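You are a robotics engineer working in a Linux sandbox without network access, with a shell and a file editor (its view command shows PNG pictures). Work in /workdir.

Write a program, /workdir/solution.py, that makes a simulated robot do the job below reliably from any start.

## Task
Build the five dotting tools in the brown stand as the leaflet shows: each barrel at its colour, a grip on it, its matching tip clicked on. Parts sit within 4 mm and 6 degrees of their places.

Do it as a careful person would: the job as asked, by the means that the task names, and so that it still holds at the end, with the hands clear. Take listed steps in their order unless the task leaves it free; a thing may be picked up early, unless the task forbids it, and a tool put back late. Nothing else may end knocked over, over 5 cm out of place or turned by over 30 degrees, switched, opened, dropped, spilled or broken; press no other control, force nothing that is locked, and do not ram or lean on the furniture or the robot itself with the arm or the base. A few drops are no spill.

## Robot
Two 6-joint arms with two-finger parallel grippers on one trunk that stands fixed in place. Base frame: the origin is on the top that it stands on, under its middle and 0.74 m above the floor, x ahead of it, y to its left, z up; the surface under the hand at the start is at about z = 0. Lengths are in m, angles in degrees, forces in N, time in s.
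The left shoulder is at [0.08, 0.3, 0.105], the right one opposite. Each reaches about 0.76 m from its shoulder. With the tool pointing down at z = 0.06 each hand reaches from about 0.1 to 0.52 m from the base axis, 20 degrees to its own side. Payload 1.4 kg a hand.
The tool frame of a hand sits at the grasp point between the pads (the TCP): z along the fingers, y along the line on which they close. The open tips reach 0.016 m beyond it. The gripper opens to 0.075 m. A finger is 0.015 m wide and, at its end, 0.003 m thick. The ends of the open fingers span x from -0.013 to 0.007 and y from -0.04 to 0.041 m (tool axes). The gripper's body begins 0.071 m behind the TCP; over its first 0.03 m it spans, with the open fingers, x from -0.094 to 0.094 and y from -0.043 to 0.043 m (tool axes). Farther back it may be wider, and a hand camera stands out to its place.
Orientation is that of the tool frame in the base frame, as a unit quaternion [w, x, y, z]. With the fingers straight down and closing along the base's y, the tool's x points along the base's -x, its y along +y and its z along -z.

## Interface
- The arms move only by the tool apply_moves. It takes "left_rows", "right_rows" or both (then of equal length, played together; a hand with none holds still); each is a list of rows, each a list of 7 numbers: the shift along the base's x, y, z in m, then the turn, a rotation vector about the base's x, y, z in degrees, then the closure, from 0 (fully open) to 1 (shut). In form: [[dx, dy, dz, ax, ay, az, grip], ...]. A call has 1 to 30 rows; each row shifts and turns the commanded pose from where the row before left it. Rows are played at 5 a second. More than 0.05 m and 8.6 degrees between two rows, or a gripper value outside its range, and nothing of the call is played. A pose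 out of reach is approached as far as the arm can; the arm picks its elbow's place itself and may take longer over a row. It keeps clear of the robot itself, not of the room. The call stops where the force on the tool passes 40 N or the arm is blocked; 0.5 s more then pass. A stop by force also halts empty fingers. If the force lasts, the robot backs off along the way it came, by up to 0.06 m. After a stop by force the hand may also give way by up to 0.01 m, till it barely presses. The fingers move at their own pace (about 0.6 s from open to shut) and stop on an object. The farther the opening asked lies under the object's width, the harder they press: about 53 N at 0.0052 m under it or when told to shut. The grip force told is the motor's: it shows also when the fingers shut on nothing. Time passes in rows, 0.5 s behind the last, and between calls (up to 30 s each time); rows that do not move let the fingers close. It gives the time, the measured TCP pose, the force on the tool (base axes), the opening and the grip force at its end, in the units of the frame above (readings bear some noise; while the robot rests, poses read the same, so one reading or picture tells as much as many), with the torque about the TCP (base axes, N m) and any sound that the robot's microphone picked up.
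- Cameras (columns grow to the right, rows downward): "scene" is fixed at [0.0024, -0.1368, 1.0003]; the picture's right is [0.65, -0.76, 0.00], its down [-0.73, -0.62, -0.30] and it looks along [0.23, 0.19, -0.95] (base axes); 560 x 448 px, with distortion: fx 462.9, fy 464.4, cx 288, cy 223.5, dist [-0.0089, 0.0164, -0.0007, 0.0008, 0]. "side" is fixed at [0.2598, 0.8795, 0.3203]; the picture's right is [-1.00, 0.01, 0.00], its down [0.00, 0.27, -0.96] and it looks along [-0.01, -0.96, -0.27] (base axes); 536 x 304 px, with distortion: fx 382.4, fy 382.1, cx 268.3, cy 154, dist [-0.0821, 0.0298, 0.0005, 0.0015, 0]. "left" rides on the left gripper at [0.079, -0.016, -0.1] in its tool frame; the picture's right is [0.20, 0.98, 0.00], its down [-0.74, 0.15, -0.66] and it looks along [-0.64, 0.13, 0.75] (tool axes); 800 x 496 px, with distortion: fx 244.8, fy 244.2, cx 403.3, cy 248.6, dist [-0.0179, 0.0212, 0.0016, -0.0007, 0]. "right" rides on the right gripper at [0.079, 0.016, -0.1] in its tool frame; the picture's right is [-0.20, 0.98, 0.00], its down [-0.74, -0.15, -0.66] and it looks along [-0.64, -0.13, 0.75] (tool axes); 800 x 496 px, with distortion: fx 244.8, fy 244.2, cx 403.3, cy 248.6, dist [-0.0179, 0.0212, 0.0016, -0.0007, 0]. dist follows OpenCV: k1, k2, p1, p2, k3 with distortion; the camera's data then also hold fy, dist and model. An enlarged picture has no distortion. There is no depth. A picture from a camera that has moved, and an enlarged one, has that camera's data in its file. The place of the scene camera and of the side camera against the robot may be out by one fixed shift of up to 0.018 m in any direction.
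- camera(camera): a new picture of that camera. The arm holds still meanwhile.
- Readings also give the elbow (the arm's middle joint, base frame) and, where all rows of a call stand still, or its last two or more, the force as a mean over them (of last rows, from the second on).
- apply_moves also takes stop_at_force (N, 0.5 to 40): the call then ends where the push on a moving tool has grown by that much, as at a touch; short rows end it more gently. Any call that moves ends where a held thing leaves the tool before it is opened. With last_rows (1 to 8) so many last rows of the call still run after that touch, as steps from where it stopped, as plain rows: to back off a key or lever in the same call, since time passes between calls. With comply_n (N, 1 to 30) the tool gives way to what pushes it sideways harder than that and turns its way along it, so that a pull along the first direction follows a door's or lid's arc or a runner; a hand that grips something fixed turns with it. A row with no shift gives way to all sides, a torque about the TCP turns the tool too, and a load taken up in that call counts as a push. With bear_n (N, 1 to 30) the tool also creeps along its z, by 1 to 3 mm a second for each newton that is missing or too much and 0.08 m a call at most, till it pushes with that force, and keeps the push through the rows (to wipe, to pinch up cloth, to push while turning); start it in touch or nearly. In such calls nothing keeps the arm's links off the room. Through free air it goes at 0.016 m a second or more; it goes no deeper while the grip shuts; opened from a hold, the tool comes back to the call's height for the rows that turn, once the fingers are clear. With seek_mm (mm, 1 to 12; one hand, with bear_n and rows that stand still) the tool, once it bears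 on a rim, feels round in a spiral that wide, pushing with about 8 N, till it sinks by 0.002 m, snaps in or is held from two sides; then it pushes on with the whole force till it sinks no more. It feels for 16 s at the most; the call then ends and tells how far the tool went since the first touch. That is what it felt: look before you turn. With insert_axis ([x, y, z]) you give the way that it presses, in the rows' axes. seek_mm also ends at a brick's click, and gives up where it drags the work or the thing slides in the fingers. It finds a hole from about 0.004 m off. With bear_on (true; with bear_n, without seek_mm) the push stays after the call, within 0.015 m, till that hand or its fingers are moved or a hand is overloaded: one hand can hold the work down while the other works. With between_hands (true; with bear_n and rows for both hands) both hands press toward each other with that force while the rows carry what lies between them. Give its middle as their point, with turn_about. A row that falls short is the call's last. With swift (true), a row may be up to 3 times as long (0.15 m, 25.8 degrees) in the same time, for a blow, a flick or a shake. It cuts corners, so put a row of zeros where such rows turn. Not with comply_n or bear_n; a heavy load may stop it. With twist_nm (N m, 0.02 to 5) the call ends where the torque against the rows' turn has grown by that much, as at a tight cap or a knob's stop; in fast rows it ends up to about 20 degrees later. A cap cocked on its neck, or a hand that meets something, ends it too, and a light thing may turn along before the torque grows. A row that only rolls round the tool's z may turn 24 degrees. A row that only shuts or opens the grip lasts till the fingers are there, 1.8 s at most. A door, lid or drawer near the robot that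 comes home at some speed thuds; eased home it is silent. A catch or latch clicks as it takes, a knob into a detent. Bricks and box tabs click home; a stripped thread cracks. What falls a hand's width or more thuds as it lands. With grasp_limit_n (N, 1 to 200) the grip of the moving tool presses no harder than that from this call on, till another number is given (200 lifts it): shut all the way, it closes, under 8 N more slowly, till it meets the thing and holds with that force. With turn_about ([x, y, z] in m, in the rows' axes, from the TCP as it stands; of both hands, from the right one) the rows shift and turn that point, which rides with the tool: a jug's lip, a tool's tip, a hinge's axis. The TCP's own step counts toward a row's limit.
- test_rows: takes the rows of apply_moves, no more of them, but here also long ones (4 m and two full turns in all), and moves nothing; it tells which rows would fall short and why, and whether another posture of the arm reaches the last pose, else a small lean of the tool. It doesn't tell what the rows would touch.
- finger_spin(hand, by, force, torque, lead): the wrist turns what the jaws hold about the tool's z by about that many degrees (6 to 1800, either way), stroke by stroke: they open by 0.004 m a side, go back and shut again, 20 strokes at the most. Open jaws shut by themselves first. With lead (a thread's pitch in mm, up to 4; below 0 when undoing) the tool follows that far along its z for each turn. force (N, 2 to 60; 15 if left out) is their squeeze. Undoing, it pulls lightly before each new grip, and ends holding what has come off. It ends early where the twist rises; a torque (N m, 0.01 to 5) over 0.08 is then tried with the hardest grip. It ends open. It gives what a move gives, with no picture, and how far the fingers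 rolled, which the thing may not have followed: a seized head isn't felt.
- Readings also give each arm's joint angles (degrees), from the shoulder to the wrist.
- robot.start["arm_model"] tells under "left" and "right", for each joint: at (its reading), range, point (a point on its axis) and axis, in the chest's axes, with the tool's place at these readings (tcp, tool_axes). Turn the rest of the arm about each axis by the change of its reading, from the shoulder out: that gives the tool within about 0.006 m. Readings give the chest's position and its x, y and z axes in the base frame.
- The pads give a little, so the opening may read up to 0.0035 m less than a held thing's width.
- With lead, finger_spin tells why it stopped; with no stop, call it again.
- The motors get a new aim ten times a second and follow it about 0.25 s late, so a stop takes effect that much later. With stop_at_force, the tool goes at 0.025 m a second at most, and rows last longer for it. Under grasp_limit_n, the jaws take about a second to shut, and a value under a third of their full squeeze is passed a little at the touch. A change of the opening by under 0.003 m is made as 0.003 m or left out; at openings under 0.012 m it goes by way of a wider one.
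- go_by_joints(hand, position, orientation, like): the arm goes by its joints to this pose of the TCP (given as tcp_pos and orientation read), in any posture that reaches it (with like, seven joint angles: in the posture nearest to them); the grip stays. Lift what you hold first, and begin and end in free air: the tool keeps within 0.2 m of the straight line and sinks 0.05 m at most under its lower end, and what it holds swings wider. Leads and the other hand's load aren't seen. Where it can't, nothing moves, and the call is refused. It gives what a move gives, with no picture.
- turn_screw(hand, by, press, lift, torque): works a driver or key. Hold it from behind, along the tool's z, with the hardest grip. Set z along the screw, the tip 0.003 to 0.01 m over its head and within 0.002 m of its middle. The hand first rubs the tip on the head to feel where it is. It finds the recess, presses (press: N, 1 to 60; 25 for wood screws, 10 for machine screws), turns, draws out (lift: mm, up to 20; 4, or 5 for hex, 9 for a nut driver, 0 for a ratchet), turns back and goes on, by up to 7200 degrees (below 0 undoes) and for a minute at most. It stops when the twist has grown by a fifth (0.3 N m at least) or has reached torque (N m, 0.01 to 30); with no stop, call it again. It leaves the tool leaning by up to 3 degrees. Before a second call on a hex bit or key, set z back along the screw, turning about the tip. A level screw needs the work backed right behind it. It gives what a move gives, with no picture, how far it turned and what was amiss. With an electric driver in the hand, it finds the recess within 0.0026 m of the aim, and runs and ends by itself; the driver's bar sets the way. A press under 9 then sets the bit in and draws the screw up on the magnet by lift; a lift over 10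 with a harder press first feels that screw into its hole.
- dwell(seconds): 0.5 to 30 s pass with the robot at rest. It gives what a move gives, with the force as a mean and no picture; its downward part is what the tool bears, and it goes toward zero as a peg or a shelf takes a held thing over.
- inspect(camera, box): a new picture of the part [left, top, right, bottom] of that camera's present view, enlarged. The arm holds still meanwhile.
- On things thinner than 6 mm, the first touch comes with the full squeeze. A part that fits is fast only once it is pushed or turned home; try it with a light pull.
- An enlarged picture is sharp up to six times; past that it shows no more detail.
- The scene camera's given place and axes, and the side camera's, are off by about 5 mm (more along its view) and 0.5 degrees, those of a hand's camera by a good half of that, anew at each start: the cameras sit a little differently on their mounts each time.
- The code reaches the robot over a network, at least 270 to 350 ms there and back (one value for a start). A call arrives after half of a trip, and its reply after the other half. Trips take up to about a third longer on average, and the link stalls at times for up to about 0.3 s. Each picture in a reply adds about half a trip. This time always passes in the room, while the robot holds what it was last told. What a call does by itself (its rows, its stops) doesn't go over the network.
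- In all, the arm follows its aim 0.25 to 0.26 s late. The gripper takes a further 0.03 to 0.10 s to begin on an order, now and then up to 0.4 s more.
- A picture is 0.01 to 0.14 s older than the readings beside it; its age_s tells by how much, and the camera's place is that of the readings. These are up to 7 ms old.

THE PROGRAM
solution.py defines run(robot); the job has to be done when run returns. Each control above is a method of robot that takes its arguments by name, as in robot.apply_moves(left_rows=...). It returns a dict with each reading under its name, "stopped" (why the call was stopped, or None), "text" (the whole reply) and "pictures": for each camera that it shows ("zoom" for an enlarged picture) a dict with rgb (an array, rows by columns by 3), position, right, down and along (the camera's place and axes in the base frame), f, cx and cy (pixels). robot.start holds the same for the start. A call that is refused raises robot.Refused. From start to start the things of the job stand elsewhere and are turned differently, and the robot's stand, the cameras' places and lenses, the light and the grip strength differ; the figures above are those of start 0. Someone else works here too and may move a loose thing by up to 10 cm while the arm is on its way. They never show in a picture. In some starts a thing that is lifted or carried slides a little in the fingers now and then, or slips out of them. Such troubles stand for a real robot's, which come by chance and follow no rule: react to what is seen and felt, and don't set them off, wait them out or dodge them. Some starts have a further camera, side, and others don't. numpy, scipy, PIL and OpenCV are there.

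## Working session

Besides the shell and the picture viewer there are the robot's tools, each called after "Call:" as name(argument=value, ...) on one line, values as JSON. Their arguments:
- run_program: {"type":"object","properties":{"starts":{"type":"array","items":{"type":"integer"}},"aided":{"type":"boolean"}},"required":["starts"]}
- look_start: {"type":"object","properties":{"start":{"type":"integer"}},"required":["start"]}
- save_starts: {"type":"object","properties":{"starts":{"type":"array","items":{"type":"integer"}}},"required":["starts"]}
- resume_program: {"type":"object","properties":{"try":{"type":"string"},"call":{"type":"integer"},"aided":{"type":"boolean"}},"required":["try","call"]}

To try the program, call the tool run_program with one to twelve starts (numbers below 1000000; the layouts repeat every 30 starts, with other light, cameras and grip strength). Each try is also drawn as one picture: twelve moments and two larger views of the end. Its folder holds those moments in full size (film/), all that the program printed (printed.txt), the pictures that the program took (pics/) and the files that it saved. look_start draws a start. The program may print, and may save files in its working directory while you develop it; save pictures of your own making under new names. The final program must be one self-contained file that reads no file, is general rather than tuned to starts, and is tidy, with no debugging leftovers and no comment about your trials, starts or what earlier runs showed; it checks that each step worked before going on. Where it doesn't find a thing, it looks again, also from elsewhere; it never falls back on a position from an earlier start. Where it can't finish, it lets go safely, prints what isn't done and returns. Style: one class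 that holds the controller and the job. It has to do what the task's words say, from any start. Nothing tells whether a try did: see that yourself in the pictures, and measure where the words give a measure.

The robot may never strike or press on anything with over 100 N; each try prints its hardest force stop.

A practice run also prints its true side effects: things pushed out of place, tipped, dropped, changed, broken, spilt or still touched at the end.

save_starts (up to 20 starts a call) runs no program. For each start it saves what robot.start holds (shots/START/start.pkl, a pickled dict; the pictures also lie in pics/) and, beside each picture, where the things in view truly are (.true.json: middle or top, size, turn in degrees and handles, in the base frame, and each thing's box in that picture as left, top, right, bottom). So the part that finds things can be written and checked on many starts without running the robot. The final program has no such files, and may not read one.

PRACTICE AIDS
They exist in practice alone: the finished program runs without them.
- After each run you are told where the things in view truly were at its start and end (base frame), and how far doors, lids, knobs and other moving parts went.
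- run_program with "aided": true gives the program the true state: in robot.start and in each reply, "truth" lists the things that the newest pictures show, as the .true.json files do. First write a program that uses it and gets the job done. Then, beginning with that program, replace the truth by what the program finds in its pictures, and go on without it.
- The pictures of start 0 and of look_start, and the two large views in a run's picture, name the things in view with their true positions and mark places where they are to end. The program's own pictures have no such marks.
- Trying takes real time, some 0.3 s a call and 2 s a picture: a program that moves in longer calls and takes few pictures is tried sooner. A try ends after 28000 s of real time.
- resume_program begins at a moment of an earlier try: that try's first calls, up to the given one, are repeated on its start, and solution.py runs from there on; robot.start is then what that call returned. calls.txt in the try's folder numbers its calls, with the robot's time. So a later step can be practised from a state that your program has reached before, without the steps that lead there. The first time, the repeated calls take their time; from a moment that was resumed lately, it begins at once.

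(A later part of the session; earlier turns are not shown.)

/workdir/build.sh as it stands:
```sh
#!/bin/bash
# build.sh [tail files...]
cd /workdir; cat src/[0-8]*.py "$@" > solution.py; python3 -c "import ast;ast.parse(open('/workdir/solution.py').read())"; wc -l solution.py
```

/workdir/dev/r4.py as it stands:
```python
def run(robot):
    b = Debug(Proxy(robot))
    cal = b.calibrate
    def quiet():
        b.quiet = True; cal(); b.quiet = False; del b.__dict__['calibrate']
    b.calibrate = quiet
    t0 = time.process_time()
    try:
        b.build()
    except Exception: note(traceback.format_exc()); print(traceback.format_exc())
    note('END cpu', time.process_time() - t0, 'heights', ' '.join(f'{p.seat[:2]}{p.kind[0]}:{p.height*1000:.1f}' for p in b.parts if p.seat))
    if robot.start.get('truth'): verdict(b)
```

```bash
cd /workdir; ./build.sh src/90_debug.py dev/r4.py; cat src/00_head.py
```

```text
1815 solution.py
"""Builds the five dotting tools in the brown stand: the barrels, then the grips, then the tips.

Each arm is first calibrated against the stand. Parts are located by fitting their outlines to the
hand cameras' pictures, and each one is lined up with its seat in the pictures of both hands before
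it is pushed home. Poses are 4x4 matrices in the base frame; a part's origin is the middle of the end
that points down in the finished tool, and its z is its axis.
"""
from itertools import permutations
from types import SimpleNamespace as Record

import cv2
import numpy as np
from scipy.linalg import block_diag
from scipy.ndimage import binary_fill_holes
from scipy.sparse.csgraph import dijkstra
from scipy.spatial.distance import cdist
from scipy.spatial.transform import Rotation

MM = 0.001
DEG = np.pi / 180
AHEAD, LEFT, UP = np.eye(3)
POINTING_DOWN = np.diag([-1.0, 1.0, -1.0])
OTHER = {"left": "right", "right": "left"}
SIDE = {"left": 1, "right": -1}

# Colours as log(red / green) and log(blue / green), less those of the wooden board.
COLOURS = {"red": (0.58, 0.14), "yellow": (0.05, -0.58), "green": (-0.58, -0.16),
           "blue": (-0.45, 0.53), "purple": (0.14, 0.66)}
GREY = np.array([-0.13, 0.24])
BACKGROUNDS = [(0.0, 0.0), (0.14, -0.1), GREY]

# Parts as (height, radius) along their axes; bores as (height, radius) of each open end.
PROFILES = {
    "barrel": MM * np.array([(0, 4.7), (0.8, 5.5), (74, 5.5), (74.01, 4.25), (111.3, 4.25), (112, 3.55)]),
    "grip": MM * np.array([(0, 6.9), (30, 6.9)]),
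    "tip": MM * np.array([(0, 6.6), (0.4, 7), (12, 7), (25, 2.9)]),
}
BORES = {"barrel": [], "grip": [(0, 4.9 * MM), (30 * MM, 4.9 * MM)], "tip": [(0, 4.8 * MM)]}
PIN_LENGTH, PIN_RADIUS = 15 * MM, 2 * MM
# How a lying part slopes, and how high its middle then is: a barrel lies on the board or in the rack.
LYING_SLOPES = {"barrel": 0, "grip": 0, "tip": 0.22}
LYING_HEIGHTS = {"barrel": (5.5 * MM, 15 * MM), "grip": (7 * MM,), "tip": (6.7 * MM,)}
# How far over its hole's floor a part ends, and how far it slides into or onto what takes it.
SEAT_HEIGHTS = {"barrel": 0, "grip": 74 * MM, "tip": 104.5 * MM}
ENTRY_DEPTHS = {"barrel": 30 * MM, "grip": 38 * MM, "tip": 7.5 * MM}
# How far a part may be off its seat's axis to be lowered, and how far it may end over its seat.
ENTRY_TOLERANCES = {"barrel": 1.1 * MM, "grip": 0.7 * MM, "tip": 0.6 * MM}
SEAT_TOLERANCE = 2.5 * MM
# Ways to hold a part, in degrees and mm, the best first: the fingers' pitch from the axis, how far their ends pass
# it and at what height; the part's width there, the least height of a finger on it, the heights for merely moving
# it, the height for pressing it home from above, and the most force for that in N.
HOLDS = {
    "barrel": Record(pitches=(68, 73, 63, 78, 58, 85, 40), depths=(7, 5, 3.5), heights=(87, 92), width=8.5, lowest=75,
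                     any_heights=(87, 55, 25), press_height=98, force=8),
    "grip": Record(pitches=(30, 20, 40, 10, 50, 0, 60, 70, 80, 90), depths=(8, 5, 3.5), heights=(20, 23), width=14,
                   lowest=8, any_heights=(15, 8, 22), press_height=14, force=8),
    "tip": Record(pitches=(72, 77, 67, 82, 62, 87, 52, 92, 40, 25), depths=(5, 4, 3), heights=(10.5, 12), width=14,
                  lowest=2.3, any_heights=(8, 11, 4), press_height=5, force=33),
}
ANY_PITCHES, ANY_DEPTHS = (90, -90, 103, -103, 75, -75, 118, -118, 60, -60, 30, 0), (5, 3.5, 2)
PRESS_PITCHES = DEG * np.array([11, 14, 8, 18])
TIP_START_FORCE = 4
WRIST_COMPLIANCE = 5.8 * DEG

# The stand's origin is the top of its middle hole; its y runs along the row.
STAND_TOP, BOARD_TOP = 49 * MM, 9 * MM
HOLE_SPACING = 46 * MM
HOLE_RADIUS, CHAMFER_RADIUS, CHAMFER_DEPTH = 5.78 * MM, 6.78 * MM, 1.26 * MM
DOT_OFFSET, DOT_RADIUS = MM * np.array([-28, 0, 0.2]), 7.92 * MM
STAND_FAR_EDGE = 32.1 * MM
STAND_BOX = MM * np.array([(-46, -120, -40), (34, 120, 0)])
BOARD_BOXES = MM * np.array([[(-116, -400, -60), (184, 400, -40)],
                             [(-46, 160, -40), (-36, 370, -25)], [(6, 160, -40), (16, 370, -25)]])
LEAFLET_FOOT, LEAFLET_LEAN = MM * np.array([185, 0, -49]), 15 * DEG
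LEAFLET_BOX = MM * np.array([(0, -300, 0), (100, 300, 330)])
POST_RADIUS = 55 * MM
BASE_BOXES = MM * np.array([[(-40, -100, 0), (40, 100, 22)], [(-38, -38, 0), (45, 38, 130)]])

# A finger in the tool frame: its flat side at FINGER_FLAT, and by z its sloping side and thickness.
FINGER_FLAT, FINGER_END = 6.5 * MM, 15.6 * MM
FINGER_Z = MM * np.array([-71, -52, -40, -10, 15.6])
FINGER_SLOPE = MM * np.array([-95, -95, -56, -28, -5])
FINGER_THICKNESS = MM * np.array([30, 28, 21.5, 7.4, 3])
FULL_OPENING, FINGER_GAP = 75 * MM, 6 * MM
HOVER, RISES = 55 * MM, MM * np.array([0, 12, 30, 55])
LINK_SPHERES, ARM_GAP, TRAVEL_GAP, TRAVEL_FLOOR = 12, 8 * MM, 12 * MM, 45 * MM
JOINT_WEIGHTS = np.array([1, 1, 1, 0.6, 0.6, 0.4])
SIGHT_STEPS = MM * np.r_[1:20:2, 20:60:4, 60:200:7]

# What is expected of an arm's errors: its joints' offsets, scales and sag per N m, its base, its camera's mounting.
JOINT_ERRORS, BASE_ERRORS, MOUNT_ERRORS = slice(0, 18), slice(18, 21), slice(21, 27)
ERROR_MEANS = np.r_[np.zeros(12), DEG * np.array([0, 0.07, 0.05, 0.4, 1.2, 1.2]), np.zeros(9)]
ERROR_SIZES = np.r_[DEG * np.array([0.5, 0.5, 0.5, 3, 2, 3]), np.full(6, 0.007),
                    DEG * np.array([0.01, 0.03, 0.08, 0.2, 0.6, 0.6]), np.full(6, 2.5 * MM), np.full(3, 0.3 * DEG)]
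CALIBRATION_HEADINGS = [(0, 10), (10, 55), (55, 60), (45, 35), (75, 10), (30, 0), (-15, 25)]
STAND_SPOTS = [(0.26, 0.06), (0.26, 0.16), (0.26, -0.06), (0.36, 0.06), (0.2, 0)]
# Spots to look at for parts, from the stand's first place; the first ones are where the parts are laid out.
SEARCH_SPOTS = MM * np.array([(0, 265), (-100, -130), (50, -200), (-100, -260), (50, -350), (-100, -390),
                              (-110, 30), (-110, 180), (110, 80), (110, -70), (130, 260), (0, 420), (-130, 340),
                              (0, -490), (150, -450), (160, -270), (0, 0), (-200, -100), (-200, 100)])
LAID_OUT_SPOTS = 6
LEAST_QUALITY = 0.6
MOST_STEPS, MOST_SETBACKS, PASSES = 18, 5, 3
FIXED = 1e-12 * np.eye(6)


def among(thing, things):
    return any(thing is other for other in things)


def unit(v):
    return v / np.maximum(np.linalg.norm(v, axis=-1, keepdims=True), 1e-12)


def turn(vector):
    """The rotation matrices of rotation vectors."""
    vector = np.asarray(vector, float)
    return Rotation.from_rotvec(vector.reshape(-1, 3)).as_matrix().reshape(vector.shape + (3,))


def turn_vector(matrix):
    return Rotation.from_matrix(matrix).as_rotvec()


def pose(rotation, position):
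    rotation, position = np.asarray(rotation), np.asarray(position)
    result = np.zeros(np.broadcast_shapes(rotation.shape[:-2], position.shape[:-1]) + (4, 4))
    result[..., :3, :3], result[..., :3, 3], result[..., 3, 3] = rotation, position, 1
    return result


def pose_along(axis, position):
    """A pose whose z is the axis; if that lies flat, its x points down."""
    x = unit(np.cross(LEFT if abs(axis[2]) > 0.8 else np.cross(UP, axis), axis))
    return pose(np.column_stack([x, np.cross(axis, x), axis]), position)


def place(frame, points):
    """Points given in a frame, in the frame's parent."""
    return np.asarray(points) @ np.swapaxes(frame[..., :3, :3], -1, -2) + (
        frame[..., None, :3, 3] if frame.ndim > 2 else frame[:3, 3])


def within(frame, points):
    """Points given in a frame's parent, in the frame."""
    return (points - frame[:3, 3]) @ frame[:3, :3]


def shifted(frame, shift):
    return pose(frame[..., :3, :3], frame[..., :3, 3] + shift)


def twisted(frame, twist):
    """A frame shifted by twist[:3] and turned about its origin by twist[3:]."""
    return pose(turn(twist[..., 3:]) @ frame[..., :3, :3], frame[..., :3, 3] + twist[..., :3])


def twist_between(start, end):
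    rotation = end[..., :3, :3] @ np.swapaxes(start[..., :3, :3], -1, -2)
    return np.concatenate([end[..., :3, 3] - start[..., :3, 3], turn_vector(rotation)], -1)


def carry(lever):
    """Restates a twist about one point as a twist about a point this much farther on."""
    result = np.eye(6)
    result[:3, 3:] = np.cross(np.eye(3), lever).T
    return result


def spread(shift, angle, axes=np.eye(3)):
    """The covariance of a twist from its standard deviations along and about the axes."""
    both = np.kron(np.eye(2), axes)
    return both @ np.diag(np.r_[np.broadcast_to(shift, 3), np.broadcast_to(angle, 3)] ** 2) @ both.T


def heading(azimuth, pitch):
    """Tool axes for fingers that are raised by pitch from straight down toward the azimuth."""
    return turn(np.multiply.outer(azimuth, UP)) @ turn(np.multiply.outer(pitch, -LEFT)) @ POINTING_DOWN


def grid(*axes):
    return [a.ravel() for a in np.meshgrid(*axes, indexing="ij")]


def circle(count):
    angle = np.linspace(0, 2 * np.pi, count, endpoint=False)
    return np.column_stack([np.cos(angle), np.sin(angle), np.zeros(count)])


def outside_distance(excess):
    """The signed distance to a solid from the amounts by which a point passes each of its limits."""
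    return np.linalg.norm(np.maximum(excess, 0), axis=-1) + np.minimum(excess.max(-1), 0)


def box_distance(points, box):
    return outside_distance(np.maximum(box[0] - points, points - box[1]))


def part_distance(points, part):
    local = within(part.pose, points)
    height, radius = local[..., 2], np.hypot(local[..., 0], local[..., 1])
    profile = PROFILES[part.kind]
    length = profile[-1, 0] + (PIN_LENGTH if part.kind == "tip" else 0)
    surface = np.interp(height, *profile.T, right=PIN_RADIUS if part.kind == "tip" else None)
    return outside_distance(np.stack([radius - surface, np.maximum(-height, height - length)], -1))


def part_spheres(kind):
    """Spheres (x, y, z, radius) in a part's frame that stand for it."""
    profile = PROFILES[kind]
    heights = np.arange(4 * MM, profile[-1, 0] + (PIN_LENGTH if kind == "tip" else 0), 7 * MM)
    return np.column_stack([0 * heights, 0 * heights, heights, np.interp(heights, *profile.T)])


def part_points(part):
    """Points all over a part's surface."""
    return place(part.pose, np.vstack([r * circle(12) + h * UP for h, r in PROFILES[part.kind]]))


def middle(part):
    return place(part.pose, PROFILES[part.kind][-1, 0] / 2 * UP)


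def new_part(kind, colour, axis, position):
    """A part; its seat is the colour of the tool that it has been built into."""
    return Record(kind=kind, colour=colour, pose=pose_along(axis, position), quality=0, seat=None, height=np.inf, clicked=False)


def same_place(part, other):
    return np.linalg.norm(middle(part) - middle(other)) < 12 * MM


def same(part, other):
    """Whether two findings must be of one part: there is but one barrel and one tip of each colour."""
    return same_place(part, other) or part.kind != "grip" and (part.kind, part.colour) == (other.kind, other.colour)


def grasp_at(pitch, depth, height):
    """The tool's pose in a part's frame, with the fingers' ends so deep past the axis at that height."""
    rotation = heading(0 * pitch, pitch)
    return pose(rotation, np.multiply.outer(height, UP) - rotation[..., 2] * np.expand_dims(FINGER_END - depth, -1))


def grasps(kind, for_seating):
    """(cost, grasp), the best first. Those for seating a part leave its lower end free."""
    hold = HOLDS[kind]
    choices = (hold.pitches, hold.depths, hold.heights) if for_seating else (ANY_PITCHES, ANY_DEPTHS, hold.any_heights)
    pitch, depth, height = (values * size for values, size in zip(grid(*choices), (DEG, MM, MM)))
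    costs = (abs(abs(pitch) - pitch[0]) / (25 * DEG) + abs(depth - depth[0]) / (5 * MM)
             + abs(height - height[0]) / (HOLDS[kind].heights[0] * MM))
    free = height - FINGER_FLAT * np.sin(pitch) - depth * np.cos(pitch) > hold.lowest * MM
    tools = grasp_at(pitch, depth, height)
    return [(costs[k], tools[k]) for k in np.argsort(costs) if free[k] or not for_seating]


def way_down(tools):
    """The tool's poses on its way straight down to these, from the last to the first."""
    return np.array([shifted(tools, rise * UP) for rise in RISES])


def open_width(kind):
    return HOLDS[kind].width * MM + 2 * FINGER_GAP


SPINS = pose(turn(np.outer(np.arange(0, 360, 10) * DEG, UP)), np.zeros(3))


def hand_distance(points, opening):
    """The distance from points in the tool frame to the fingers and the gripper's body."""
    x, y, z = points[..., 0], np.abs(points[..., 1]) - opening / 2, points[..., 2]
    fingers = np.stack([np.maximum(x - FINGER_FLAT, 0.7 * (np.interp(z, FINGER_Z, FINGER_SLOPE) - x)),
                        np.maximum(-y, y - np.interp(z, FINGER_Z, FINGER_THICKNESS)),
                        np.maximum(z - FINGER_END, FINGER_Z[0] - z)], -1)
    body = MM * np.array([(-95, -45, -200), (8, 45, -68)])
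    return np.minimum(outside_distance(fingers), box_distance(points, body))


def hand_spheres(opening, camera):
    """Spheres (x, y, z, radius) in the tool frame that stand for the hand."""
    spheres = []
    for z, count in ((14, 3), (10, 3), (4, 3), (-4, 3), (-14, 3), (-26, 3), (-40, 3), (-58, 4)):
        radius = np.interp(z * MM, FINGER_Z, FINGER_THICKNESS) / 2
        slope = np.interp(z * MM, FINGER_Z, FINGER_SLOPE)
        for x in np.linspace(FINGER_FLAT - radius, slope + radius, count):
            spheres += [(x, side * (opening / 2 + radius), z * MM, radius) for side in (-1, 1)]
    spheres += [(-90 * MM, side * (opening / 2 + y * MM), -57 * MM, 6 * MM) for side in (-1, 1) for y in (6, 22)]
    spheres += [(x * MM, y * MM, -78 * MM, 18 * MM) for x in (-9, -44, -79) for y in (-29, 0, 29)]
    spheres += [(-44 * MM, 0, z * MM, 32 * MM) for z in (-115, -150)] + [(-44 * MM, 0, -185 * MM, 42 * MM)]
    spheres += [(x * MM, camera[1], -118 * MM, 9 * MM) for x in (10, 32, 54)]
    return np.array(spheres + [(*(camera + MM * np.array([5, 0, -6])), 18 * MM)])


def part_outline(part, eye):
    """The edges that a part shows to an eye, as (points, tangents, outward directions, look inside)."""
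    eye = within(part.pose, eye)
    profile = PROFILES[part.kind]
    closed = np.vstack([(0, 0), profile, (profile[-1, 0], 0)])
    normals = unit(np.diff(closed, axis=0) * (1, -1))
    ring = circle(40)
    facing = [(ring @ eye - r) * n_r + (eye[2] - h) * n_h for (h, r), (n_r, n_h) in zip(closed, normals)]
    pieces = []
    for k, (h, r) in enumerate(profile):
        rim = ring[(facing[k] > 0) != (facing[k + 1] > 0)]
        n_r, n_h = normals[k] + normals[k + 1]
        if normals[k + 1, 1] >= normals[k, 1] and (k == 0 or h - profile[k - 1, 0] > 0.1 * MM):
            pieces.append((r * rim + h * UP, np.cross(UP, rim), n_r * rim + n_h * UP))
    for (h0, r0), (h1, r1), (n_r, n_h) in zip(profile, profile[1:], normals[1:]):
        cosine = (r0 * n_r - (eye[2] - h0) * n_h) / max(n_r * np.hypot(*eye[:2]), 1e-9)
        if h1 - h0 > 2 * MM and abs(cosine) < 1:
            along = np.linspace(0.03, 0.97, int(min((h1 - h0) / MM, 40)))[:, None]
            for angle in np.arctan2(eye[1], eye[0]) + np.arccos(cosine) * np.array([-1, 1]):
                radial = np.array([np.cos(angle), np.sin(angle), 0])
                low, line = r0 * radial + h0 * UP, (r1 - r0) * radial + (h1 - h0) * UP
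                pieces.append((low + along * line, 0 * along + line, 0 * along + radial))
    edges = [(*map(np.vstack, zip(*pieces)), part.colour)]
    for h, r in BORES[part.kind]:
        if unit(eye - h * UP)[2] * (1 if h else -1) > 0.3:
            edges.append((r * ring + h * UP, np.cross(UP, ring), ring, "dark"))
            if part.kind == "grip" and part.pose[2, 2] * (1 if h else -1) > 0.7:
                near = ring[ring @ eye > profile[0, 1]]
                edges.append((profile[0, 1] * near + h * UP, np.cross(UP, near), near, "white"))
    return edges


def stand_outline(stand, eye):
    """The colour dots, the dark parts of the holes and the stand's far edge."""
    eye = within(stand.pose, eye)
    ring = circle(28)
    edges = []
    for colour, hole in stand.holes.items():
        edges.append((hole + DOT_OFFSET + DOT_RADIUS * ring, np.cross(UP, ring), ring, colour))
        drift = (eye - hole) * (1, 1, 0) * CHAMFER_DEPTH / eye[2]
        low = ring[np.linalg.norm(HOLE_RADIUS * ring + drift, axis=1) < CHAMFER_RADIUS - 0.1 * MM]
        high = ring[np.linalg.norm(CHAMFER_RADIUS * ring - drift, axis=1) < HOLE_RADIUS - 0.1 * MM]
        both = np.vstack([low, high])
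        points = hole + np.vstack([HOLE_RADIUS * low - CHAMFER_DEPTH * UP, CHAMFER_RADIUS * high])
        edges.append((points, np.cross(UP, both), both, "dark"))
    if eye[2] < STAND_FAR_EDGE - eye[0]:
        along = np.linspace(-0.11, 0.11, 50)[:, None]
        edges.append((STAND_FAR_EDGE * AHEAD + along * LEFT, 0 * along + LEFT, 0 * along + AHEAD, "dark"))
    return edges


def finger_outline(fingers, eye):
    """The ends of the open fingers, as the hand's own camera sees them."""
    along = np.linspace(0, 1, 12)[:, None]
    edges = []
    for side in (-1, 1):
        pieces = []
        for start, end, outward in (((5.5, 0.5, 15.2), (5.5, 2.3, 15.2), (1, 0, 1)),
                                    ((3.5, 0, 15.2), (-3.7, 0, 15.2), (0, -1, 0)),
                                    ((-6.4, 0, 13.7), (-18.5, 0, 0), (0, -1, 0)),
                                    ((6.3, 2.9, 12), (6.3, 5, 0), (0, 1, 0))):
            start, end, outward = MM * np.array([start, end, outward]) * (1, side, 1)
            start, end = start + side * fingers.opening / 2 * LEFT, end + side * fingers.opening / 2 * LEFT
            pieces.append((start + along * (end - start), 0 * along + end - start, 0 * along + outward))
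        edges.append((*map(np.vstack, zip(*pieces)), "dark"))
    return edges


OUTLINES = {"stand": stand_outline, "fingers": finger_outline, **dict.fromkeys(PROFILES, part_outline)}


def chroma(rgb):
    light = np.log(rgb + 8)
    return light[..., [0, 2]] - light[..., [1]]


def project(view, points):
    local = within(view.pose, points)
    return local[..., :2] / np.maximum(local[..., 2:], MM) * view.focal + view.centre


def silhouette(view, part):
    return cv2.convexHull(np.float32(project(view, part_points(part))))


def sight(view, pixels):
    """The directions in which a view's pixels look."""
    flat = (np.asarray(pixels, float) - view.centre) / view.focal
    return np.concatenate([flat, np.ones_like(flat[..., :1])], -1) @ view.pose[:3, :3].T


def on_level(view, pixels, height):
    rays = sight(view, pixels)
    return view.pose[:3, 3] + rays * (height - view.pose[2, 3]) / np.minimum(rays[..., 2:], -1e-3)


def sample(image, pixels):
    return cv2.remap(image, pixels.astype(np.float32), None, cv2.INTER_LINEAR, borderMode=cv2.BORDER_REPLICATE)


def membership(view, colour):
    """How surely each pixel has the colour, from 0 to 1."""
    if colour not in view.members:
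        def distance(point):
            return cv2.magnitude(*cv2.split(view.chroma - np.float32(point)))
        rivals = BACKGROUNDS + [point for name, point in COLOURS.items() if name != colour]
        lead = np.minimum.reduce([distance(point) for point in rivals]) - distance(COLOURS[colour])
        view.members[colour] = np.clip(0.5 + lead / 0.3, 0, 1)
    return view.members[colour]


def patches(view, colour):
    """The pixels of each patch of a colour. White is what is greyer than its surroundings and not dark."""
    if colour in COLOURS:
        return blobs(membership(view, colour) > 0.5, 40)
    greyness = np.uint8(np.clip(view.chroma @ np.float32(unit(GREY)) * 300 + 100, 0, 255))
    lead = (np.float32(greyness) - cv2.medianBlur(greyness, 2 * int(np.clip(view.focal / 8, 50, 125)) + 1)) / 300
    coloured = np.maximum.reduce([membership(view, name) for name in COLOURS]) > 0.5
    green = view.rgb[..., 1]
    possible = (cv2.dilate(np.uint8(coloured), np.ones((7, 7))) == 0) & (green > 0.45 * np.median(green))
    return [pixels for least in (0.07, 0.13) for pixels in blobs(possible & (lead > least), 120)]


def edge_strength(view, look, pixels, normals, gap):
    """From 0 to 1, how well the picture shows an edge here with the given look on its inner side."""
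    if look in COLOURS:
        outer, inner = (np.linalg.norm(sample(view.chroma, pixels + side * gap * normals) - COLOURS[look], axis=-1)
                        for side in (1, -1))
        within_colour = np.minimum(3 * sample(membership(view, look), pixels - 2.5 * gap * normals), 1)
        return np.clip((np.minimum(outer, 0.7) - inner) / 0.2, 0, 1) * within_colour
    step = sample(view.light, pixels + gap * normals) - sample(view.light, pixels - gap * normals)
    if look == "dark":
        return np.clip(step.mean(-1) / 0.25, 0, 1)
    return np.clip((np.linalg.norm(step, axis=-1) + 2 * step.std(-1) - 0.04) / 0.16, 0, 1)


def blobs(mask, least):
    """The pixels (column, row) of each patch of a mask that has at least so many."""
    count, labels, stats, _ = cv2.connectedComponentsWithStats(mask.astype(np.uint8))
    return [np.argwhere(labels == k)[:, ::-1] for k in range(1, count) if stats[k, cv2.CC_STAT_AREA] >= least]


def enclosed(pixels):
    """The pixels of the holes in a patch."""
    corner = pixels.min(0)
    mask = np.zeros(np.ptp(pixels, axis=0) + 1, bool)
    mask[tuple((pixels - corner).T)] = True
    return np.argwhere(binary_fill_holes(mask) & ~mask) + corner
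```

```bash
cd /workdir; cat src/10_arm.py src/20_vision.py
```

```text
class DottingToolBuilder:
    """The robot's controller and the job."""

    def __init__(self, robot):
        self.robot = robot
        self.readings = dict(robot.start)
        self.arms = {hand: self.describe_arm(hand) for hand in SIDE}
        self.covariance = block_diag(*(self.error_spread(hand) for hand in SIDE),
                                     spread(MM * np.array([15, 15, 1]), DEG * np.array([0.05, 0.05, 3])))
        self.stand = self.board = self.last_seen = None
        self.parts, self.poor_sights = [], []
        self.part_missing = self.seat_missing = False
        self.random = np.random.default_rng(0)

    # ----- The arms' geometry -----

    def describe_arm(self, hand):
        model, picture = self.readings["arm_model"][hand], self.readings["pictures"][hand]
        moving = [k for k, (low, high) in enumerate(model["range"]) if high > low]
        chest = np.array(self.readings["chest position"])
        points, axes = np.array(model["point"])[moving] + chest, unit(np.array(model["axis"])[moving])
        tool = pose(Rotation.from_matrix(np.transpose(model["tool_axes"])).as_matrix(), model["tcp"] + chest)
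        wrist = points[5] + axes[5] * ((points[4] - points[5]) @ axes[5])
        in_plane = [np.hypot(*(p - points[0])[:2]) + 1j * p[2] for p in (*points[1:4], wrist)]
        height, width = picture["rgb"].shape[:2]
        board = cv2.blur(picture["rgb"][:height // 3, width // 3:3 * width // 4].astype(np.float32), (3, 3))
        mount = np.linalg.inv(self.read_pose(hand)) @ self.read_camera(picture)
        return Record(points=points, axes=axes, tool=tool, wrist=within(tool, wrist),
                      at=np.array(model["at"])[moving] * DEG, limits=np.array(model["range"])[moving] * DEG,
                      shoulder=in_plane[0], links=np.diff(in_plane), read_mount=mount, mount=mount,
                      focal=picture["f"], centre=np.array([picture["cx"], picture["cy"]]),
                      size=np.array([width, height]), wood=np.median(chroma(board), axis=(0, 1)),
                      slots=np.arange(len(ERROR_MEANS)) + len(ERROR_MEANS) * list(SIDE).index(hand),
                      errors=ERROR_MEANS.copy(), closure=0.0, held=None, in_hand=None)

    def error_spread(self, hand):
        """The covariance of an arm's errors. Its readings are zeroed on the tool's place at the start."""
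        arm = self.arms[hand]
        mix = np.diag(ERROR_SIZES)
        mix[BASE_ERRORS, :6] = -np.cross(arm.axes, arm.tool[:3, 3] - arm.points).T * ERROR_SIZES[:6]
        return mix @ mix.T

    @staticmethod
    def read_camera(picture):
        axes = np.column_stack([picture["right"], picture["down"], picture["along"]])
        return pose(Rotation.from_matrix(axes).as_matrix(), picture["position"])

    def read_pose(self, hand):
        w, x, y, z = self.readings[hand + "_orientation"]
        return pose(Rotation.from_quat([x, y, z, w]).as_matrix(), self.readings[hand + "_tcp_pos"])

    def joints(self, hand):
        """The joint readings, taken from the tool's pose, which is told more finely."""
        return self.inverse(hand, self.read_pose(hand))[0][0]

    def opening(self, hand):
        return self.readings[hand + "_opening"]

    def forward(self, hand, joints):
        """The tool's pose as it would be read, and a point on and the direction of each joint's axis."""
        arm = self.arms[hand]
        joints = np.atleast_2d(joints)
        frame = np.tile(np.eye(4), (len(joints), 1, 1))
        points, axes = [], []
        for point, axis, change in zip(arm.points, arm.axes, (joints - arm.at).T):
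            points.append(frame[:, :3, :3] @ point + frame[:, :3, 3])
            axes.append(frame[:, :3, :3] @ axis)
            rotation = turn(np.outer(change, axis))
            frame = frame @ pose(rotation, point - rotation @ point)
        return frame @ arm.tool, np.stack(points, 1), np.stack(axes, 1)

    def inverse(self, hand, poses):
        """The joint angles at which these poses are read, and how far they are inside their limits."""
        arm = self.arms[hand]
        poses = np.concatenate([arm.tool[None], np.reshape(poses, (-1, 4, 4))])
        wrist = poses[:, :3, :3] @ arm.wrist + poses[:, :3, 3] - arm.points[0] * (1, 1, 0)
        swing = np.arctan2(wrist[:, 1], wrist[:, 0])
        rest = turn(np.outer(-swing, UP)) @ poses[:, :3, :3] @ POINTING_DOWN
        pitch = np.arctan2(rest[:, 0, 2], rest[:, 2, 2])
        yaw, roll = -np.arcsin(np.clip(rest[:, 1, 2], -1, 1)), np.arctan2(rest[:, 1, 0], rest[:, 1, 1])
        upper, fore, last = arm.links
        span = (np.hypot(wrist[:, 0], wrist[:, 1]) + 1j * wrist[:, 2] - arm.shoulder
                - last * np.exp(-1j * (pitch - pitch[0])))
        cosine = (abs(span) ** 2 - abs(upper) ** 2 - abs(fore) ** 2) / (2 * abs(upper) * abs(fore))
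        elbow = np.arccos(np.clip(cosine, -1, 1))
        elbow -= elbow[0]
        shoulder = np.angle((upper + fore * np.exp(-1j * elbow)) / span)
        angles = np.column_stack([swing, shoulder, elbow, pitch - shoulder - elbow, yaw, roll])
        senses = np.sign(arm.axes[range(6), [2, 1, 1, 1, 0, 2]])
        joints = (arm.at + senses * (angles - angles[0]))[1:]
        margin = np.minimum(joints - arm.limits[:, 0], arm.limits[:, 1] - joints).min(1)
        return joints, np.where(abs(cosine[1:]) < 0.97, margin, -1)

    def error_factors(self, hand, joints):
        """By how much each joint is off for a unit of its offset, of its scale's error and of its sag."""
        tools, points, axes = self.forward(hand, joints)
        hand_middle = place(tools, [(-0.044, 0, -0.1)])[:, 0]
        torque = np.zeros(points.shape[:2])
        for mass, where, carried_by in ((1.1, points[:, 2], 2), (0.9, points[:, 3], 3),
                                        (0.6, points[:, 4], 4), (0.7, hand_middle, 6)):
            moment = np.cross(where[:, None] - points, -9.8 * mass * UP)
            torque[:, :carried_by] += (moment * axes).sum(-1)[:, :carried_by]
        return np.stack([np.ones_like(torque), np.atleast_2d(joints) - self.arms[hand].at, torque], 1)

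    def joint_errors(self, hand, joints):
        return (self.error_factors(hand, joints) * self.arms[hand].errors[JOINT_ERRORS].reshape(3, 6)).sum(1)

    def true_forward(self, hand, joints):
        """As forward, but where the arm truly is, as well as the calibration knows."""
        tools, points, axes = self.forward(hand, joints + self.joint_errors(hand, joints))
        shift = self.arms[hand].errors[BASE_ERRORS]
        return shifted(tools, shift), points + shift, axes

    def tool_pose(self, hand):
        return self.true_forward(hand, self.joints(hand))[0][0]

    def reach(self, hand, poses):
        """The joint readings at which the tool truly has these poses, and their margins."""
        true, margin = self.inverse(hand, shifted(poses, -self.arms[hand].errors[BASE_ERRORS]))
        joints = true - self.joint_errors(hand, true - self.joint_errors(hand, true))
        limits = self.arms[hand].limits
        return joints, np.where(margin == -1, -1, np.minimum(joints - limits[:, 0], limits[:, 1] - joints).min(1))
    # ----- Pictures -----

    def camera_model(self, hand, joints):
        """Where a camera is expected, how each unknown of the calibration twists it, and what is left to chance."""
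        arm = self.arms[hand]
        tool, points, axes = (value[0] for value in self.true_forward(hand, joints))
        camera = tool @ arm.mount
        motion = np.hstack([np.cross(axes, camera[:3, 3] - points), axes]).T
        terms = np.zeros((6, len(self.covariance)))
        terms[:, arm.slots] = np.hstack([*(motion * factors for factors in self.error_factors(hand, joints)[0]),
                                         np.eye(6, 3), np.kron(np.eye(2), tool[:3, :3])])
        if self.stand:
            terms[:, -6:] = -carry(camera[:3, 3] - self.stand.pose[:3, 3])
        return camera, terms, spread(0.3 * MM, 0.1 * DEG) + (0.12 * DEG) ** 2 * motion @ motion.T

    def make_view(self, hand, picture):
        arm = self.arms[hand]
        read = self.read_camera(picture)
        joints = self.inverse(hand, read @ np.linalg.inv(arm.read_mount))[0][0]
        camera, terms, noise = self.camera_model(hand, joints)
        rgb = cv2.GaussianBlur(picture["rgb"].astype(np.float32), (0, 0), 0.8)
        return Record(hand=hand, read=read, joints=joints, pose=camera, spread=terms @ self.covariance @ terms.T + noise,
                      focal=picture["f"], centre=np.array([picture["cx"], picture["cy"]]), size=np.array(rgb.shape[1::-1]),
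                      hands=[(self.tool_pose(name), self.opening(name)) for name in self.arms],
                      rgb=rgb, light=np.log(rgb + 8), chroma=chroma(rgb) - np.float32(arm.wood), members={})

    def photograph(self, hand, points, border):
        """An enlarged picture of the points and so much around them."""
        arm = self.arms[hand]
        wide = Record(pose=self.tool_pose(hand) @ arm.mount, focal=arm.focal, centre=arm.centre)
        points = np.reshape(points, (-1, 3))
        pixels = project(wide, points)
        border = border * arm.focal / np.linalg.norm(points - wide.pose[:3, 3], axis=1, keepdims=True)
        low, high = (np.clip(end, 0, arm.size) for end in ((pixels - border).min(0), (pixels + border).max(0)))
        half = np.clip(((high - low) / arm.size).max(), 1 / 6, 1) * arm.size / 2
        centre = np.clip((low + high) / 2, half, arm.size - half)
        reply = self.robot.inspect(camera=hand, box=np.r_[centre - half, centre + half].round().astype(int).tolist())
        return self.make_view(hand, reply["pictures"]["zoom"])

    def seen_tool(self, view):
        """The pose of the tool that goes with a view of its own camera."""
        return view.pose @ np.linalg.inv(self.arms[view.hand].mount)

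    def sight_clearance(self, eye, points, hands, skip=()):
        """By how much the lines from an eye to the points miss the parts, the stand and the hands."""
        offset = eye[..., None, :] - points
        length = np.linalg.norm(offset, axis=-1, keepdims=True)
        steps = np.minimum(SIGHT_STEPS, 0.9 * length)
        samples = points[..., None, :] + (offset / length)[..., None, :] * steps[..., None]
        distances = [hand_distance(within(tool, samples), opening) for tool, opening in hands]
        distances += [part_distance(samples, part) for part in self.parts if not among(part, skip)]
        if self.stand and not among(self.stand, skip):
            distances.append(box_distance(within(self.stand.pose, samples), STAND_BOX) + MM)
        return np.min(distances + [np.ones(samples.shape[:-1])], axis=(0, -1))

    def edges(self, view, body):
        """The body's edges in the picture, without those that something hides."""
        eye = view.pose[:3, 3]
        found = []
        for points, tangents, outward, look in OUTLINES[body.kind](body, eye):
            points, axes = place(body.pose, points), body.pose[:3, :3]
            across = np.cross(tangents @ axes.T, points - eye)
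            across *= np.sign((across * (outward @ axes.T)).sum(1, keepdims=True))
            normals, pixels = unit(across @ view.pose[:3, :2]), project(view, points)
            shown = ((pixels > 3) & (pixels < view.size - 4)).all(1)
            if body.kind != "fingers" and shown.any():
                shown[shown] = self.sight_clearance(eye, points[shown], view.hands, [body]) > 0.6 * MM
            if shown.sum() >= 4:
                scale = view.focal / np.median(within(view.pose, points)[:, 2])
                found.append(Record(points=points[shown], pixels=pixels[shown], normals=normals[shown],
                                    look=look, scale=scale))
        return found

    @staticmethod
    def best_shift(view, edges, reach):
        """The shift within reach that lays the edges best on the picture, and their strengths there."""
        gap = max(1.5, 0.5 * MM * edges[0].scale, reach * edges[0].scale / 18)
        steps = np.arange(0, reach * edges[0].scale + gap / 2, gap)
        shifts = np.column_stack(grid(*[np.r_[-steps[:0:-1], steps]] * 2))
        strengths = np.hstack([edge_strength(view, e.look, e.pixels + shifts[:, None], e.normals, 1.2 * gap)
                               for e in edges])
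        best = np.argmax(strengths.mean(1) - 0.03 * np.linalg.norm(shifts, axis=1) / (reach * edges[0].scale))
        return shifts[best], strengths[best]

    @staticmethod
    def find_edge(view, edge, reach):
        """How many pixels outward from each point of the edge the picture shows it, and how clearly."""
        gap = max(1.5, reach / 6)
        offsets = np.linspace(-reach, reach, 33)
        pixels = edge.pixels[:, None] + offsets[:, None] * edge.normals[:, None]
        normals = edge.normals[:, None]
        strength = edge_strength(view, edge.look, pixels, normals, max(1.4 * gap, 0.45 * MM * edge.scale))
        slope = np.linalg.norm(sample(view.rgb, pixels + gap / 2 * normals)
                               - sample(view.rgb, pixels - gap / 2 * normals), axis=-1)
        score = strength * np.sqrt(slope) * np.exp(-0.5 * (offsets / reach) ** 2)
        peak = score.argmax(1)
        rows = np.arange(len(peak))
        weights = np.maximum(slope - 0.6 * slope[rows, peak, None], 0) + 1e-9
        weights *= np.abs(offsets - offsets[peak, None]) <= gap
        return weights @ offsets / weights.sum(1), strength[rows, peak]

    def fit(self, views, bodies, spreads, reach):
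        """Moves the views and the bodies, within their spreads, till the outlines lie on the pictures.

        Returns the share of each body's outline (columns) that each picture (rows) bears out.
        """
        things = [*views, *bodies]
        priors = [thing.pose for thing in things]
        stiffness = block_diag(*(np.linalg.inv(s) for s in [view.spread for view in views] + spreads))
        support = np.zeros((len(views), len(bodies)))
        for search in (None, None, 1.6 * MM, 1.6 * MM, 0.8 * MM, 0.8 * MM, 0.4 * MM, 0.3 * MM):
            rows, misses, trusts, sizes = [], [], [], []
            for v, view in enumerate(views):
                for b, body in enumerate(bodies):
                    edges = self.edges(view, body)
                    borne_out = []
                    for k, edge in enumerate(edges):
                        if search:
                            pixels = max(2.5, search * edge.scale)
                            miss, trust = self.find_edge(view, edge, pixels)
                        else:
                            if body.kind == "stand" and edge.look == "dark":
                                continue
                            if body.kind not in PROFILES or k == 0:
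                                shift, strength = self.best_shift(view, edges if body.kind in PROFILES else [edge], reach)
                            pixels = 3 * MM * edge.scale
                            miss, trust = edge.normals @ shift, np.full(len(edge.pixels), strength.mean() ** 4)
                        local = within(view.pose, edge.points)
                        gradient = np.column_stack([edge.normals, -(edge.normals * local[:, :2]).sum(1) / local[:, 2]])
                        gradient = (gradient * view.focal / local[:, 2:]) @ view.pose[:3, :3].T
                        row = np.zeros((len(miss), len(things), 6))
                        for index, sense in ((v, -1), (len(views) + b, 1)):
                            lever = edge.points - things[index].pose[:3, 3]
                            row[:, index] = sense * np.hstack([gradient, np.cross(lever, gradient)])
                        rows.append(row.reshape(len(miss), -1))
                        misses.append(miss)
                        trusts.append(trust)
                        sizes.append(np.full(len(miss), pixels / 3))
                        borne_out.append(trust * (np.abs(miss) < max(1.2, 0.22 * MM * edge.scale)))
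                    support[v, b] = np.concatenate(borne_out).mean() if borne_out else 0
            if not rows:
                break
            rows, misses, trusts, sizes = map(np.concatenate, (rows, misses, trusts, sizes))
            strayed = np.concatenate([twist_between(prior, thing.pose) for prior, thing in zip(priors, things)])
            step = np.zeros_like(strayed)
            for slack in (3, 2, 1, 1):
                weights = trusts / (1 + ((misses - rows @ step) / (slack * sizes)) ** 2) / (2 * sizes) ** 2
                covariance = np.linalg.inv((rows.T * weights) @ rows + stiffness)
                step = covariance @ ((rows.T * weights) @ misses - stiffness @ strayed)
            for k, thing in enumerate(things):
                own = slice(6 * k, 6 * k + 6)
                thing.pose, thing.doubt = twisted(thing.pose, step[own]), covariance[own, own]
            reach = max(reach / 2, 2 * MM)
        return support
```

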